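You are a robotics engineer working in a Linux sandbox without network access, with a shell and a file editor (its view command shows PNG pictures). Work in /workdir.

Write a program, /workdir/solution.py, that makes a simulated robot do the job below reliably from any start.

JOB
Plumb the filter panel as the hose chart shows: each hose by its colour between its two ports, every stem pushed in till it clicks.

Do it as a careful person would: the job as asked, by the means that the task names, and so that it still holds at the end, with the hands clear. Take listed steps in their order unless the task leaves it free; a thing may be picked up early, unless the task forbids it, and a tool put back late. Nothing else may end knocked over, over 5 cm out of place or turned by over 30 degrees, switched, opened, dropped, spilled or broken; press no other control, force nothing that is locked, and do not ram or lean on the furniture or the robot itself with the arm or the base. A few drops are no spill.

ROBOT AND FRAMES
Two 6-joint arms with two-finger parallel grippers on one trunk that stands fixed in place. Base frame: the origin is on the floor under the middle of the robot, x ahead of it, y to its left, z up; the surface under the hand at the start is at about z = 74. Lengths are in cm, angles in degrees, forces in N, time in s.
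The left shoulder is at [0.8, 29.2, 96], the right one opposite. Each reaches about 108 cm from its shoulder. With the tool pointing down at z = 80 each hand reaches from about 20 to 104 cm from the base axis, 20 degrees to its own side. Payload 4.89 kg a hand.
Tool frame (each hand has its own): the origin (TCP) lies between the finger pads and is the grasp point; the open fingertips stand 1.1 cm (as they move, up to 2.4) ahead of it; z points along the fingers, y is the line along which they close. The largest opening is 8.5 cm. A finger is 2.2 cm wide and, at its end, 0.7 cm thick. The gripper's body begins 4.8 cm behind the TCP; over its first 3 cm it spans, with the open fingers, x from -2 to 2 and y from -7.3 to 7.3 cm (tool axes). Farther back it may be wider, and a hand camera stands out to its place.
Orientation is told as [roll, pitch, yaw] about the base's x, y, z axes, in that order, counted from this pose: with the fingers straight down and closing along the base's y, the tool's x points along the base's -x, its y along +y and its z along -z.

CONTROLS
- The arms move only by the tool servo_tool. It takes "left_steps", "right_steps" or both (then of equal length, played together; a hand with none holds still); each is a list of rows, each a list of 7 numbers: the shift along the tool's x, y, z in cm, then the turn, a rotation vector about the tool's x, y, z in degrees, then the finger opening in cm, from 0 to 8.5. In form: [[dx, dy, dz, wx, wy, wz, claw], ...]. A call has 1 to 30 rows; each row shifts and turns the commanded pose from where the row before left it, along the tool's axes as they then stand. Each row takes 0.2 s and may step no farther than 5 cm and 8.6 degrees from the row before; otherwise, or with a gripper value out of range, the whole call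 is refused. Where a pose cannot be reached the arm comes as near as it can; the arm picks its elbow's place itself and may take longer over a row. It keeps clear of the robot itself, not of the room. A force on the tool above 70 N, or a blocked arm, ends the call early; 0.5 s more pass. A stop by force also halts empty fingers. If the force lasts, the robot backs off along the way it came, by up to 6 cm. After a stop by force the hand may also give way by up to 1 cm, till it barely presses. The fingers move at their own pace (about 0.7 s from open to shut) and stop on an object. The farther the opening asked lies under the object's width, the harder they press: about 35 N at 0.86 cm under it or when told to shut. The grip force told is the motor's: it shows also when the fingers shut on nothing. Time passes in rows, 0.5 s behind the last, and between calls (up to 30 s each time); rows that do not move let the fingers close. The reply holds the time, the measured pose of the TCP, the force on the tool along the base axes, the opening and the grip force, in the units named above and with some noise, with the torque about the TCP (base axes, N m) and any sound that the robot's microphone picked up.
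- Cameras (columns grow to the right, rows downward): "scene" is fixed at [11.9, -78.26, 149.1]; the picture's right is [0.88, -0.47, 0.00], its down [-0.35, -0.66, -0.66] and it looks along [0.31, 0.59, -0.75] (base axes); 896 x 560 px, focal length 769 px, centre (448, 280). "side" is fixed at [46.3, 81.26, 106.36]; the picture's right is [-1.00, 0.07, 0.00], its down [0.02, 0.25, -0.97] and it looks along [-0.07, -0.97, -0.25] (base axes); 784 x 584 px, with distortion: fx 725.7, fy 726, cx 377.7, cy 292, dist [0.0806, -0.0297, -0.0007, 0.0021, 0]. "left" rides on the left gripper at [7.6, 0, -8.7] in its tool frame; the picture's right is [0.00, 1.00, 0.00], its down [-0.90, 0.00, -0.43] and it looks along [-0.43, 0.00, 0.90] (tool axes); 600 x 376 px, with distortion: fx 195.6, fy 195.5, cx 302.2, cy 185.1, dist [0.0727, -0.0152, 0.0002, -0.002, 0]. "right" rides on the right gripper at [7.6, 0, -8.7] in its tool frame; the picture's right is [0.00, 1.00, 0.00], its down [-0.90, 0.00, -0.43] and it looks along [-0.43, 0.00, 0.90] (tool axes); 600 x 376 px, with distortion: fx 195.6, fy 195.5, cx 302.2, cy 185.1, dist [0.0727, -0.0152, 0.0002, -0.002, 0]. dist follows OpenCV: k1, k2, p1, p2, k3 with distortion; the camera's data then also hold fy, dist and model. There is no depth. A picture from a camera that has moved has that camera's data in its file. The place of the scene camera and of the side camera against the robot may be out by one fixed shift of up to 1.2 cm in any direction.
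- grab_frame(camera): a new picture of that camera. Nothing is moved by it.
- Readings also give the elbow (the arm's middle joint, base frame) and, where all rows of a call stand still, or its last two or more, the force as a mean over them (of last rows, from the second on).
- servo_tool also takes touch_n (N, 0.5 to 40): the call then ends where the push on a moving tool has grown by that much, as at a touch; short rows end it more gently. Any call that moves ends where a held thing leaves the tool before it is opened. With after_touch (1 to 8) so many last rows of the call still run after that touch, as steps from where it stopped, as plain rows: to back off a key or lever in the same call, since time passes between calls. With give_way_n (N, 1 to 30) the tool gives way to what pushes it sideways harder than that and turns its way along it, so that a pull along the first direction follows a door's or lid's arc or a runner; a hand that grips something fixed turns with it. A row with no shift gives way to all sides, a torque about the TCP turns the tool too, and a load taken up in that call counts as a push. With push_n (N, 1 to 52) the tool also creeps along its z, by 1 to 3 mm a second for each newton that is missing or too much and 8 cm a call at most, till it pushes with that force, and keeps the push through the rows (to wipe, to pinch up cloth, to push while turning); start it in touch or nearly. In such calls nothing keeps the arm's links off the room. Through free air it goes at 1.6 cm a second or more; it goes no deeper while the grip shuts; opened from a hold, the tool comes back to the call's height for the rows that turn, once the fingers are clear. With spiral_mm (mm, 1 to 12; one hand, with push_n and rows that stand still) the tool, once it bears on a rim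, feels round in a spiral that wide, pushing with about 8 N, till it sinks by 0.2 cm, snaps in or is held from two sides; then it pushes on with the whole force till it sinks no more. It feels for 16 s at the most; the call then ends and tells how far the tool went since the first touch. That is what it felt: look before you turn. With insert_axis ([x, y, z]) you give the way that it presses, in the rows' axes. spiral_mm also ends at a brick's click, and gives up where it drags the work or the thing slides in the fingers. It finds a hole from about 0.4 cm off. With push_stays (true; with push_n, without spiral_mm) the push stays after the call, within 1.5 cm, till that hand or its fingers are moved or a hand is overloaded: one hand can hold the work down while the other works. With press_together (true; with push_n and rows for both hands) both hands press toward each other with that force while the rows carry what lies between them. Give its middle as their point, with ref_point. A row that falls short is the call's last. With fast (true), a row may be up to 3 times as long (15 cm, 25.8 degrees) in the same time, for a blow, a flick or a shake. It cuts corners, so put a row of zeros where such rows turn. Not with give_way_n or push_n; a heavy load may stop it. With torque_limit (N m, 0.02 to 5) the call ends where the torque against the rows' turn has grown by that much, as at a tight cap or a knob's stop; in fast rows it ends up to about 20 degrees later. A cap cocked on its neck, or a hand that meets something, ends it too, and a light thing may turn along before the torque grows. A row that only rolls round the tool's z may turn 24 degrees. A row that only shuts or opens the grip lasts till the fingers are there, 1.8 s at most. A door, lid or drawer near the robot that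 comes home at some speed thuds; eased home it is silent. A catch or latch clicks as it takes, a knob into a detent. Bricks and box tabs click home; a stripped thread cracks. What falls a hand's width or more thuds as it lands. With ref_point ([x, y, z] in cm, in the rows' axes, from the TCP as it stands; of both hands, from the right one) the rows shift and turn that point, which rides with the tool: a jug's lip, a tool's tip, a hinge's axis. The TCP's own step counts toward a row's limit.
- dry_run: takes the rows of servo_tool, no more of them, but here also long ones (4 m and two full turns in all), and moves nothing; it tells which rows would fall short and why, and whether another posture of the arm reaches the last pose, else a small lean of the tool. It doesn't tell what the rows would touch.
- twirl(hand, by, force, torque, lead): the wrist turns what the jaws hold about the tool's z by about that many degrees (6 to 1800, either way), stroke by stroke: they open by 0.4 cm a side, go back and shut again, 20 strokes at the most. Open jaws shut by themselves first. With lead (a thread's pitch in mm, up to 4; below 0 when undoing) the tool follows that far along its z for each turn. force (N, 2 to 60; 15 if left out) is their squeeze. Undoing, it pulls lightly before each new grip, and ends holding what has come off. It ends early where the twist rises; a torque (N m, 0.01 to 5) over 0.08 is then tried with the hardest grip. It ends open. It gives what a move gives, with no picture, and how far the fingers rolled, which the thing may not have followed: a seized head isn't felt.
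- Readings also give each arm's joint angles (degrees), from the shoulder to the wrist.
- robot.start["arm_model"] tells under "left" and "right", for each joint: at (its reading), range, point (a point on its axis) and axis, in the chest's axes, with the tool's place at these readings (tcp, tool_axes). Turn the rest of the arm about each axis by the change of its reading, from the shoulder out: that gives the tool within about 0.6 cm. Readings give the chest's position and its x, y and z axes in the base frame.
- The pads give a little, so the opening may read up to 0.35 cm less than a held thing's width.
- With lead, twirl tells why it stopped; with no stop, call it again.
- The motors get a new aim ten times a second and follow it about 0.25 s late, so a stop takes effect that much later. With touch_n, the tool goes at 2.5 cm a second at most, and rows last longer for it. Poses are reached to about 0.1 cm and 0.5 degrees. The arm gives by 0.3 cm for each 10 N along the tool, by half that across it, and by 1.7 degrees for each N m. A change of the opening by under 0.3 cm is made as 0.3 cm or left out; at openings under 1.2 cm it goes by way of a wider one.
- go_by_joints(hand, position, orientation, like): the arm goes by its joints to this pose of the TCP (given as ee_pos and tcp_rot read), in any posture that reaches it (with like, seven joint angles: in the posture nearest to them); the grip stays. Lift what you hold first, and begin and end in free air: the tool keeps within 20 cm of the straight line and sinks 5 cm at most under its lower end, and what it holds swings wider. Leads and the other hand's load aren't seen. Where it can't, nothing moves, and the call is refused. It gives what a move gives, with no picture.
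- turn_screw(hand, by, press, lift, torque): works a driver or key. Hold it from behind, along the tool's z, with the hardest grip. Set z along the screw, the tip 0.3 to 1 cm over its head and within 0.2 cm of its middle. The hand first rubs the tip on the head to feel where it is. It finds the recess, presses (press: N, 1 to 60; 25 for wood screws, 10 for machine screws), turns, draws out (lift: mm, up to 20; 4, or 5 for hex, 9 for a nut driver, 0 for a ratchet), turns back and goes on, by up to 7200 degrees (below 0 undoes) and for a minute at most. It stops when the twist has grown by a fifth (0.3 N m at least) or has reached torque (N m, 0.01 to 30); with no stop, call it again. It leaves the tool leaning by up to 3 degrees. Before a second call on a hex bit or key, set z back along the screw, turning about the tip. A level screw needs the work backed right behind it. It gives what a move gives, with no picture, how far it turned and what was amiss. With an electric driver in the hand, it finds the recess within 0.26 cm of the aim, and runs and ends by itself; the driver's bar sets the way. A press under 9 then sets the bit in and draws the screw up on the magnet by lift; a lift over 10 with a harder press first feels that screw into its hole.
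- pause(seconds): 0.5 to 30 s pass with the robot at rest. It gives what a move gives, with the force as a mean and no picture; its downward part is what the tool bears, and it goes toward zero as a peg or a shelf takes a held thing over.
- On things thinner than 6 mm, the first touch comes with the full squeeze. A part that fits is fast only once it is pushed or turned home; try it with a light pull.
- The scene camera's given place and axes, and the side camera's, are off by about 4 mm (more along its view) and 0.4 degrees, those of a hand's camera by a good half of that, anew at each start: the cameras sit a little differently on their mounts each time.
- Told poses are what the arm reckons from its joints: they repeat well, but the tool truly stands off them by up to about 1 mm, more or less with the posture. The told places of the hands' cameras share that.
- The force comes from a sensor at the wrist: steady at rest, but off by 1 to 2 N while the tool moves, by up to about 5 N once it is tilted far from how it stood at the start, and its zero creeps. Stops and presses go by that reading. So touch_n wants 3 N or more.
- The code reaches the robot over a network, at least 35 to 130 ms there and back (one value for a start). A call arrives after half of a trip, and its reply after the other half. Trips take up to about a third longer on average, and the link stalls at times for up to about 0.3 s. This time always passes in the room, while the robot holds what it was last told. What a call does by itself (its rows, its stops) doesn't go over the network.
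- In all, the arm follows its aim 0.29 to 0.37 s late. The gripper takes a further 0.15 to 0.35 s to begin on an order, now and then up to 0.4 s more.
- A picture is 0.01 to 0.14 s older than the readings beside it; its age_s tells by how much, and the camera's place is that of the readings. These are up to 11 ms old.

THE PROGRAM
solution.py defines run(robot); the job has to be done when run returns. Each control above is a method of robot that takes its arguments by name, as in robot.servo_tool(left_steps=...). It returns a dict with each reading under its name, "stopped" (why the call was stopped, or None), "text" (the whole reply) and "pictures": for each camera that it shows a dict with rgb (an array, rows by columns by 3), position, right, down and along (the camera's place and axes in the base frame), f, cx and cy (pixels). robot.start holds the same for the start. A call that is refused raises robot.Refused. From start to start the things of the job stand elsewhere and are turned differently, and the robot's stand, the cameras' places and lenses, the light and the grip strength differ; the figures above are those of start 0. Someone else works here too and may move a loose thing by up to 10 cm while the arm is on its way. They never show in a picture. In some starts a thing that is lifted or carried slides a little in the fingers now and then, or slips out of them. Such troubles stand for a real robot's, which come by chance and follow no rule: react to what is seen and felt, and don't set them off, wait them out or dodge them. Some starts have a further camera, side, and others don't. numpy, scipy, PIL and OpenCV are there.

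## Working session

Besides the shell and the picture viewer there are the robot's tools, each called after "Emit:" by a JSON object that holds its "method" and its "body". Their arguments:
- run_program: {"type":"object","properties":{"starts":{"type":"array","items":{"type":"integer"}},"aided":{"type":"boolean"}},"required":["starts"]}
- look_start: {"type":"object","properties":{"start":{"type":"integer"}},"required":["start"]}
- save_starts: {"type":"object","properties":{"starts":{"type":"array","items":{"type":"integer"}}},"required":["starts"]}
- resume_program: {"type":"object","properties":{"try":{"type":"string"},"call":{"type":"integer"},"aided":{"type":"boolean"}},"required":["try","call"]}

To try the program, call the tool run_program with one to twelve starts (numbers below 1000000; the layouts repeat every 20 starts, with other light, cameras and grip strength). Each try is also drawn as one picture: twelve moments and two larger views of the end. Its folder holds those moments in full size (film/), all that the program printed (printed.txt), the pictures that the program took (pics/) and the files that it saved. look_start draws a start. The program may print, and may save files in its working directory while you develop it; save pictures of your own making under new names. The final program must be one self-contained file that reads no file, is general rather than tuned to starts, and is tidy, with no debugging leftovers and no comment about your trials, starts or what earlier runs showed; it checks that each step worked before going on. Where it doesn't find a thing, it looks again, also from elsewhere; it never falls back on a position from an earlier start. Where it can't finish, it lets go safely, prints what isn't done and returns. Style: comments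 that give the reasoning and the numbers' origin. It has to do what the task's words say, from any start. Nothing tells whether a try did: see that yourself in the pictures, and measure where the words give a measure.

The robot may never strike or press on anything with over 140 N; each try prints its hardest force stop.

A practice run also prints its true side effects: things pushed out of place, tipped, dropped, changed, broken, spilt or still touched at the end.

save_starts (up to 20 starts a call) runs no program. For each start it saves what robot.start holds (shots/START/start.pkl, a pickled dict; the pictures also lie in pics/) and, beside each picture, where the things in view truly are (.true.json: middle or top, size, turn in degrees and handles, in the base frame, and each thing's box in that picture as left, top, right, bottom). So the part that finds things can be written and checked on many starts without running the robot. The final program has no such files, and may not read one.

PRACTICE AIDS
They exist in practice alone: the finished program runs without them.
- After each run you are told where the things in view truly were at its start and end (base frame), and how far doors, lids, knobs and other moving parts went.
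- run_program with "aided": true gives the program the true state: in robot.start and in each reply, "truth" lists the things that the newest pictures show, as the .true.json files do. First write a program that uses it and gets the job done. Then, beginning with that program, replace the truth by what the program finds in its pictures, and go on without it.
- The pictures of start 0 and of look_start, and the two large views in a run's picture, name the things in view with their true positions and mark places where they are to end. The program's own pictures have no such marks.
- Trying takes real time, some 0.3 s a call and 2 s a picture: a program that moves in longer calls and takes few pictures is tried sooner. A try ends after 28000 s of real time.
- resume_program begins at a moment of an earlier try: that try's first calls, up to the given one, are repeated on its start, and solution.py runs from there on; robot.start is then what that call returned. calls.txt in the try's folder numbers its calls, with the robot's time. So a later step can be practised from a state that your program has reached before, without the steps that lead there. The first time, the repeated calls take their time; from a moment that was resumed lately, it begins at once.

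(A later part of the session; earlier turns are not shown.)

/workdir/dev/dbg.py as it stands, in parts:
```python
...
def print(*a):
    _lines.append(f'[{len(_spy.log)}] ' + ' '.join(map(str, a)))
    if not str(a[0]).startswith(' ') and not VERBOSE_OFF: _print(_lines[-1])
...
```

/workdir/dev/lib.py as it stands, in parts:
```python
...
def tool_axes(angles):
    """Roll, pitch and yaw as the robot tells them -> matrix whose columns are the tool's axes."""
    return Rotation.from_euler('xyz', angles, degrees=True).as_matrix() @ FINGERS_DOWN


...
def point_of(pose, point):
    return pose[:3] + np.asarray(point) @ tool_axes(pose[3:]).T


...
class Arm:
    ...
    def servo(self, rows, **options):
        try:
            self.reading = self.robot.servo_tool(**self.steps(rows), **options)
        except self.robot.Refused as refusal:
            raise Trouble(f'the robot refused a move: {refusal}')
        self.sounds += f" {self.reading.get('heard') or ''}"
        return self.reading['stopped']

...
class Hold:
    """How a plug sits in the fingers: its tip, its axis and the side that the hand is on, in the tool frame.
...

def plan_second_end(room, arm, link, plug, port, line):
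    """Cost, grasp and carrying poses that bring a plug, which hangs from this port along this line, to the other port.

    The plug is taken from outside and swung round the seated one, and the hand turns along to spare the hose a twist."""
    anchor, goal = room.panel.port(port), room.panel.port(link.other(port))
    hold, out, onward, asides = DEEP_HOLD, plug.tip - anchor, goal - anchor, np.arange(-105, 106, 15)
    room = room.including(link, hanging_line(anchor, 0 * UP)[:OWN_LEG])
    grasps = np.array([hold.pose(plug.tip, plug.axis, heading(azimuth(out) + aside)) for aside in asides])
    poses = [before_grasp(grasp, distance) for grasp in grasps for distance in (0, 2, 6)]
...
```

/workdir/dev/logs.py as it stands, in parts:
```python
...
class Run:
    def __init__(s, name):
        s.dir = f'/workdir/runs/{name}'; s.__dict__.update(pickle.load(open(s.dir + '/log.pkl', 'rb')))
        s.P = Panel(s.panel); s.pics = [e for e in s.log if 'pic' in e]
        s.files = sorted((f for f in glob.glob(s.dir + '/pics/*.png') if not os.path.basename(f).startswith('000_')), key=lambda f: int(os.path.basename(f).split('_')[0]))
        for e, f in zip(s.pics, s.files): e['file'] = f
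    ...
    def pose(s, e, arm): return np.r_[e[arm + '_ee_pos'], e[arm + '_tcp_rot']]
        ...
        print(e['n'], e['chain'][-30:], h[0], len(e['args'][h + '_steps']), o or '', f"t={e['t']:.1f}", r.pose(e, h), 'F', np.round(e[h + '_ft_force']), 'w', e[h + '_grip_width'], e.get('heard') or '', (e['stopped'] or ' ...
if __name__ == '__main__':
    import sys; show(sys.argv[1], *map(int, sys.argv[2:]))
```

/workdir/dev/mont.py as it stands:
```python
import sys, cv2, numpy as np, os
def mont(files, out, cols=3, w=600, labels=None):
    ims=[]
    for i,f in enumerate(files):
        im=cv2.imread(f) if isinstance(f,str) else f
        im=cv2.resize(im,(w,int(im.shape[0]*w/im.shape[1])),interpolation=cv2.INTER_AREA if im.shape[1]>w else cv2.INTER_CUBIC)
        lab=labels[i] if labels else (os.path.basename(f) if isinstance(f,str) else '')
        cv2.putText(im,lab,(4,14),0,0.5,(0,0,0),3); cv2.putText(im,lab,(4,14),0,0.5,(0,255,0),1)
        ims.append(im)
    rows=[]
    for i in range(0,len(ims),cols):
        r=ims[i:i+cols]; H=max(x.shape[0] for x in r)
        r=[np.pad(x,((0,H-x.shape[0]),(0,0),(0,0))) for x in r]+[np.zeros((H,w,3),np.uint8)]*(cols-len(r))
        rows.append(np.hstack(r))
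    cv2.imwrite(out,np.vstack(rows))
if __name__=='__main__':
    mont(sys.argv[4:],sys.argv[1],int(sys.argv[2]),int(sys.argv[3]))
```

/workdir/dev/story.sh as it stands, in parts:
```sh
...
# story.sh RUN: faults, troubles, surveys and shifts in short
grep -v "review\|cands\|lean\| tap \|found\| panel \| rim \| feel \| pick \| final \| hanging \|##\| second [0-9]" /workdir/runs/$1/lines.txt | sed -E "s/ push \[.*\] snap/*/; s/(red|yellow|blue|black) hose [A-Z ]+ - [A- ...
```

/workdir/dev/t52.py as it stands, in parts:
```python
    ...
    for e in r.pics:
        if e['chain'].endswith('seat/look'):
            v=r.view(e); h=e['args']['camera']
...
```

View /workdir/v/a.png

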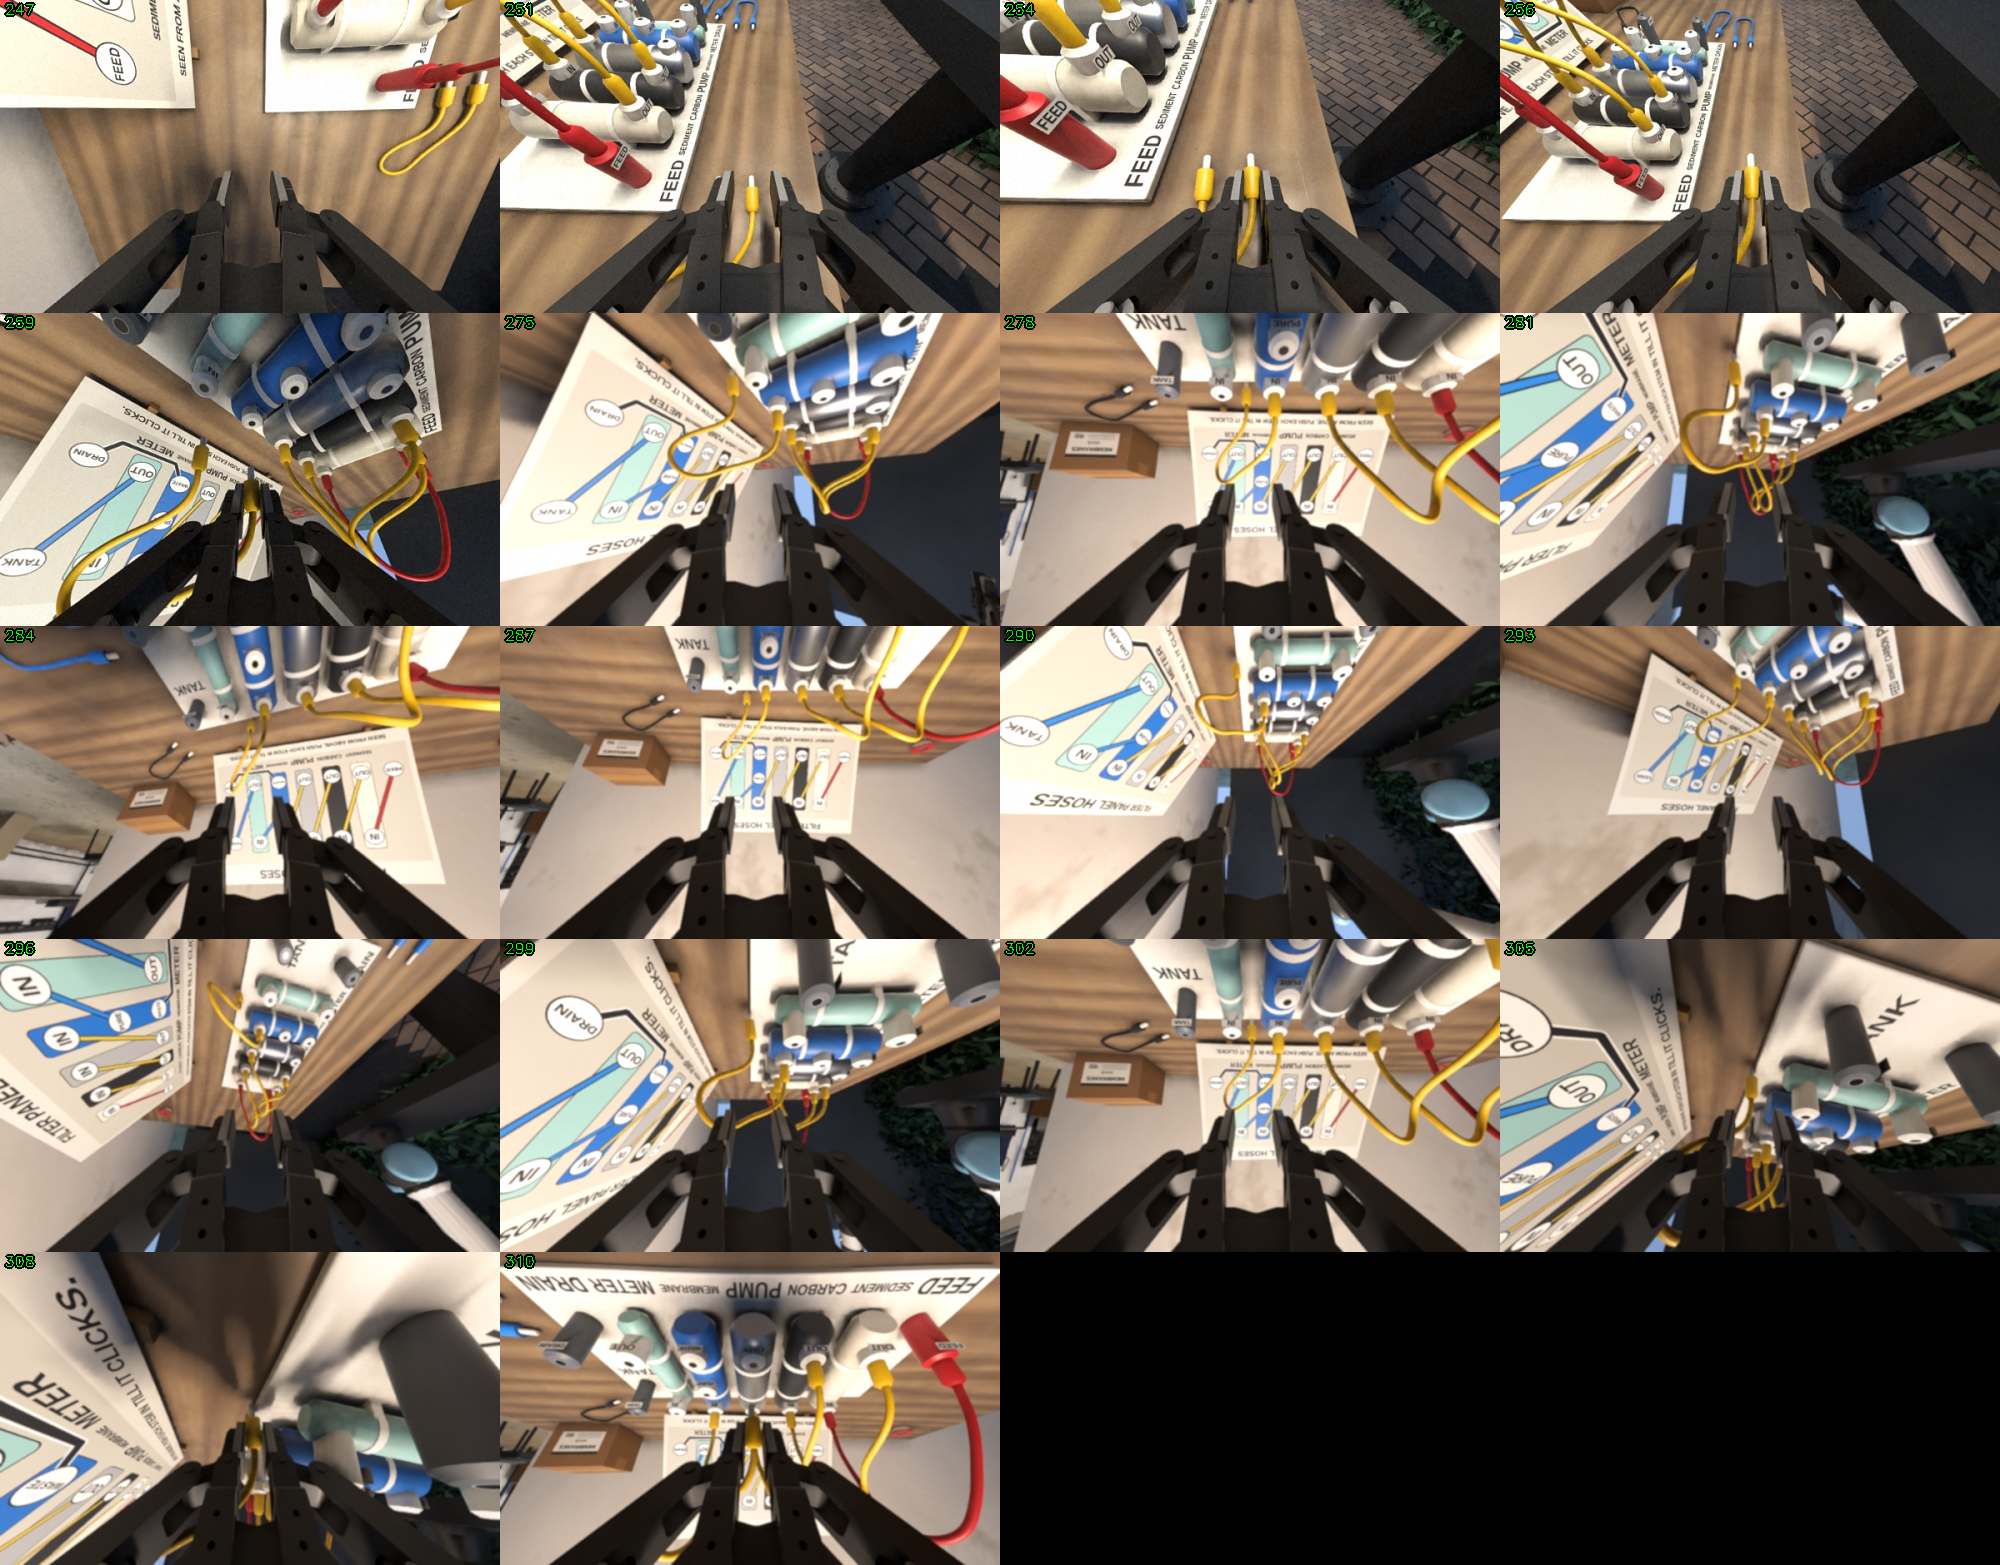

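```bash
cd /workdir/dev && ls -d ../runs/04[2-9]_* ../runs/05* | while read d; do [ -f $d/log.pkl ] && echo -n "$(basename $d) "; done; echo; cat > t66.py <<'E'
"""collect seats: picture before, rim slide, tip found by feel"""
from logs import *
import re
def nums(s): return [float(x) for x in re.findall(r'-?\d+\.?\d*(?:e-?\d+)?',s)]
def collect(name):
    r=Run(name); lines=[(int(l[1:l.index(']')]),l[l.index(']')+1:].strip()) for l in open(r.dir+'/lines.txt') if l.startswith('[')]
    out=[]; colour=None
    for e in r.pics:
        if not e['chain'].endswith('seat/look'): continue
        n=e['n']; arm=e['args']['camera']
        prev=[x for x in r.log[:n] if x['call']=='servo_tool' and arm+'_steps' in x['args']][-1]
        colour=[l for k,l in lines if k<=n and l.startswith('##')][-1].split()[1]
        after=[(k,l) for k,l in lines if k>n]; after=after[:[l.startswith('##') for k,l in after].index(True)] if any(l.startswith('##') for k,l in after) else after
        rims=[(k,l) for k,l in after if l.startswith('rim')]; feels=[(k,l) for k,l in after if l.startswith('feel')]
        if not rims: continue
        slide,slant=nums(rims[0][1].split(']')[0])
        second='second_end' in e['chain']
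        hold=Hold(slant,1.1,2.2) if second else Hold(slant)
        d=dict(run=name,n=n,file=e['file'],pic=e['pic'],mount=r.mounts[arm],pose=r.pose(prev,arm),colour=colour,second=second,slant=slant,slide=slide,nrim=len(rims),
               taps=sum(l.startswith('tap') for k,l in after),snap=any('snap' in l for k,l in after),pushes=sum(l.startswith('push') for k,l in after),leans=sum(l.startswith('lean') for k,l in after))
        if feels:
            k,l=feels[0]; off=np.array(nums(l.split(']')[0])); A=tool_axes(r.pose(r.log[k-1],arm)[3:])
            shift=-off*[1,1,0]@A; d.update(side=shift@hold.side,across=shift[1],depth=-off[2])
        A=tool_axes(d['pose'][3:]); mid=point_of(d['pose'],hold.tip-2.1*hold.axis)
        T=[t for t in e.get('truth',[]) if 'plug' in t['name'] and np.linalg.norm(t['centre']-mid)<1.6]
        if T: q=(T[0]['centre']-mid)@A; d.update(t_side=q@hold.side,t_slide=q@hold.axis,t_across=q[1],t_tilt=T[0]['tilt'])
        out.append(d)
    return out
if __name__=='__main__':
    S=[]
    for d in sorted(glob.glob('/workdir/runs/04[89]_*')+glob.glob('/workdir/runs/05*')):
        if os.path.exists(d+'/log.pkl'): S+=collect(os.path.basename(d))
    pickle.dump(S,open('seats.pkl','wb')); print(len(S))
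    for sec in (False,True):
        X=[d for d in S if d['second']==sec and 'side' in d and not d['run'].startswith('051')]
        for k in ('side','across','depth','slide','taps','leans'): print(sec,k,np.percentile([d[k] for d in X],[0,2,16,50,84,98,100]))
        X=[d for d in X if 't_side' in d]; print(' true side',np.percentile([d['t_side'] for d in X],[0,2,16,50,84,98,100]),'tilt',np.percentile([d['t_tilt'] for d in X],[0,50,84,98,100]))
    for d in S:
        if not d['snap'] or d['nrim']>1 or d['pushes']>1 or d['taps']>6: print(d['run'],d['n'],d['colour'],d['second'],{k:round(float(d[k]),2) for k in ('slide','nrim','taps','snap','pushes','side','across','depth','t_side','t_slide','t_tilt') if k in d})
E
python3 t66.py
```

```text
042_start27 042_start28 042_start31 042_start32 042_start35 042_start36 042_start37 042_start39 043_start27 044_start27 045_start7 046_start7 047_start27 048_start40 048_start41 048_start42 048_start43 048_start44 048_start45 048_start47 048_start67 050_start50 050_start51 050_start55 050_start59 051_start60 051_start66 051_start69 051_start71 051_start73 051_start75 053_start80 053_start81 053_start84 053_start86 053_start87 053_start90 053_start92 053_start93 053_start95 053_start96 
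396
False side [-0.24 -0.19 -0.06  0.01  0.08  0.19  0.26]
False across [-0.2  -0.11 -0.05  0.02  0.1   0.15  0.2 ]
False depth [0.94 1.01 1.07 1.1  1.13 1.14 1.16]
False slide [-0.34 -0.26 -0.15 -0.07  0.03  0.08  0.13]
False taps [1. 1. 1. 1. 1. 4. 9.]
False leans [2. 2. 2. 3. 3. 5. 8.]
 true side [-0.16 -0.12 -0.05  0.02  0.1   0.22  0.37] tilt [0.   1.   2.   4.82 5.  ]
True side [-0.35 -0.26 -0.11 -0.    0.13  0.48  0.88]
True across [-0.19 -0.11 -0.06 -0.    0.06  0.15  0.19]
True depth [0.45 0.58 1.02 1.09 1.12 1.14 1.37]
True slide [-0.6  -0.41 -0.25 -0.13 -0.02  0.09  0.19]
True taps [ 1.  1.  1.  1.  2. 10. 19.]
True leans [ 0.  2.  2.  3.  4.  6. 12.]
 true side [-0.85 -0.44 -0.12  0.    0.12  0.23  0.26] tilt [0. 1. 3. 5. 6.]
048_start40 479 black True {'slide': -0.31, 'nrim': 2.0, 'taps': 10.0, 'snap': 1.0, 'pushes': 1.0, 'side': 0.05, 'across': -0.11, 'depth': 0.58}
048_start41 318 yellow True {'slide': -0.25, 'nrim': 2.0, 'taps': 10.0, 'snap': 1.0, 'pushes': 1.0, 'side': 0.58, 'across': -0.06, 'depth': 0.5, 't_side': 0.24, 't_slide': -0.26, 't_tilt': 3.0}
048_start43 83 red True {'slide': -0.33, 'nrim': 1.0, 'taps': 19.0, 'snap': 0.0, 'pushes': 1.0, 'side': 0.79, 'across': -0.19, 'depth': 1.32, 't_side': -0.49, 't_slide': -0.16, 't_tilt': 2.0}
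048_start45 549 black True {'slide': -0.43, 'nrim': 2.0, 'taps': 4.0, 'snap': 1.0, 'pushes': 1.0, 'side': 0.35, 'across': -0.01, 'depth': 0.5}
048_start47 352 blue False {'slide': -1.04, 'nrim': 1.0, 'taps': 0.0, 'snap': 0.0, 'pushes': 0.0, 't_side': 0.06, 't_slide': -0.18, 't_tilt': 1.0}
050_start55 94 red True {'slide': -0.12, 'nrim': 1.0, 'taps': 16.0, 'snap': 0.0, 'pushes': 0.0, 'side': 0.88, 'across': 0.18, 'depth': 1.37, 't_side': -0.49, 't_slide': -0.05, 't_tilt': 2.0}
050_start55 566 blue True {'slide': -0.07, 'nrim': 1.0, 'taps': 1.0, 'snap': 1.0, 'pushes': 2.0, 'side': 0.13, 'across': -0.06, 'depth': 0.92, 't_side': 0.09, 't_slide': -0.1, 't_tilt': 3.0}
050_start59 409 blue True {'slide': -0.15, 'nrim': 2.0, 'taps': 4.0, 'snap': 1.0, 'pushes': 1.0, 'side': 0.19, 'across': -0.07, 'depth': 0.58, 't_side': 0.19, 't_slide': -0.17, 't_tilt': 6.0}
051_start60 730 blue True {'slide': -0.18, 'nrim': 1.0, 'taps': 8.0, 'snap': 1.0, 'pushes': 1.0, 'side': -0.16, 'across': -0.03, 'depth': 1.14, 't_side': -0.13, 't_slide': -0.19, 't_tilt': 4.0}
051_start69 350 yellow True {'slide': 0.28, 'nrim': 1.0, 'taps': 9.0, 'snap': 1.0, 'pushes': 1.0, 'side': 0.42, 'across': -0.0, 'depth': 1.0, 't_side': 0.53, 't_slide': 0.26, 't_tilt': 4.0}
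051_start71 123 yellow False {'slide': 0.12, 'nrim': 1.0, 'taps': 9.0, 'snap': 1.0, 'pushes': 1.0, 'side': 0.01, 'across': 0.07, 'depth': 1.04, 't_side': 0.15, 't_slide': 0.13, 't_tilt': 8.0}
051_start71 683 blue True {'slide': -0.78, 'nrim': 1.0, 'taps': 0.0, 'snap': 0.0, 'pushes': 0.0, 't_side': 0.22, 't_slide': -0.73, 't_tilt': 8.0}
051_start73 802 black True {'slide': -1.03, 'nrim': 1.0, 'taps': 0.0, 'snap': 0.0, 'pushes': 0.0}
051_start75 714 yellow False {'slide': 0.04, 'nrim': 1.0, 'taps': 8.0, 'snap': 1.0, 'pushes': 1.0, 'side': -0.34, 'across': 0.03, 'depth': 0.94, 't_side': -0.01, 't_slide': 0.02, 't_tilt': 3.0}
053_start80 149 yellow True {'slide': -0.21, 'nrim': 1.0, 'taps': 8.0, 'snap': 1.0, 'pushes': 1.0, 'side': -0.11, 'across': -0.01, 'depth': 1.14, 't_side': -0.26, 't_slide': -0.16, 't_tilt': 6.0}
053_start84 204 yellow True {'slide': 0.11, 'nrim': 1.0, 'taps': 1.0, 'snap': 1.0, 'pushes': 2.0, 'side': -0.18, 'across': 0.03, 'depth': 1.07, 't_side': 0.08, 't_slide': 0.15, 't_tilt': 2.0}
053_start87 310 yellow True {'slide': -0.02, 'nrim': 1.0, 'taps': 3.0, 'snap': 0.0, 'pushes': 1.0, 'side': 0.48, 'across': 0.19, 'depth': 0.97, 't_side': -0.85, 't_slide': 0.04, 't_tilt': 5.0}
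053_start87 760 black True {'slide': -0.6, 'nrim': 2.0, 'taps': 10.0, 'snap': 1.0, 'pushes': 1.0, 'side': 0.46, 'across': -0.03, 'depth': 0.45}
053_start90 490 blue False {'slide': -0.06, 'nrim': 1.0, 'taps': 9.0, 'snap': 1.0, 'pushes': 1.0, 'side': 0.1, 'across': 0.09, 'depth': 1.14}
053_start92 323 blue False {'slide': 0.04, 'nrim': 1.0, 'taps': 1.0, 'snap': 1.0, 'pushes': 2.0, 'side': -0.0, 'across': -0.04, 'depth': 1.11}
```

```bash
cd /workdir && ls && ls src dev v | head -150 && wc -l src/*.py && cat build.sh
```

```text
__pycache__
build.sh
dev
pics
rb.sh
runs
shots
solution.py
src
start0
v
dev:
base0.py
cal0.npy
collect.py
collect2.py
data.py
dbg.py
e1.py
e2.py
e3.py
e4.py
e5.py
e6.py
e7.py
e8.py
ed.py
ends.py
faults.py
lib.py
logs.py
main_norun.py
mont.py
pan0.py
places.pkl
res.py
seats.pkl
seats.py
story.sh
sv.py
t1.py
t10.py
t11.py
t12.py
t13.py
t14.py
t15.py
t16.py
t17.py
t18.py
t19.py
t2.py
t20.py
t21.py
t22.py
t23.py
t24.py
t25.py
t26.py
t27.py
t28.py
t29.py
t3.py
t30.py
t31.py
t32.py
t33.py
t34.py
t35.py
t36.py
t37.py
t38.py
t39.py
t4.py
t40.py
t41.py
t42.py
t43.py
t44.py
t45.py
t5.py
t50.py
t51.py
t52.py
t53.py
t54.py
t55.py
t56.py
t57.py
t58.py
t59.py
t6.py
t60.py
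t61.py
t62.py
t63.py
t64.py
t65.py
t66.py
t7.py
t8.py
t9.py
vis0.py
x1.py
x2.py

src:
a_head.py
b_view.py
c_arm.py
d_panel.py
e_chart.py
f_room.py
g_plugs.py
h_hoses.py
i_plans.py
z_main.py

v:
a.png
b.png
c.png
m0.png
m1.png
m2.png
m3.png
m4.png
postwrap.py
prewrap.py
sol_032.py
sol_036.py
sol_042.py
sol_048.py
sol_049.py
src_051
src_prewrap
z_main_032.py
z_main_034.py
   129 src/a_head.py
    78 src/b_view.py
   138 src/c_arm.py
   122 src/d_panel.py
    69 src/e_chart.py
   144 src/f_room.py
   128 src/g_plugs.py
   155 src/h_hoses.py
   333 src/i_plans.py
   540 src/z_main.py
  1836 total
#!/bin/bash
# build.sh [extra files]: library + extra files -> solution.py; without any, the clean program (no lines that print(' ...)
cd /workdir
cat src/[a-y]_*.py > dev/lib.py
if [ $# -gt 0 ]; then cat dev/lib.py "$@" > solution.py; else cat dev/lib.py src/z_*.py | grep -v "^ *print(' " | python3 -c "
import sys,re; sys.stdout.write(re.sub(r'\n{4,}', '\n\n\n', sys.stdin.read()))" > solution.py; fi
python3 -m py_compile solution.py && wc -l solution.py
```

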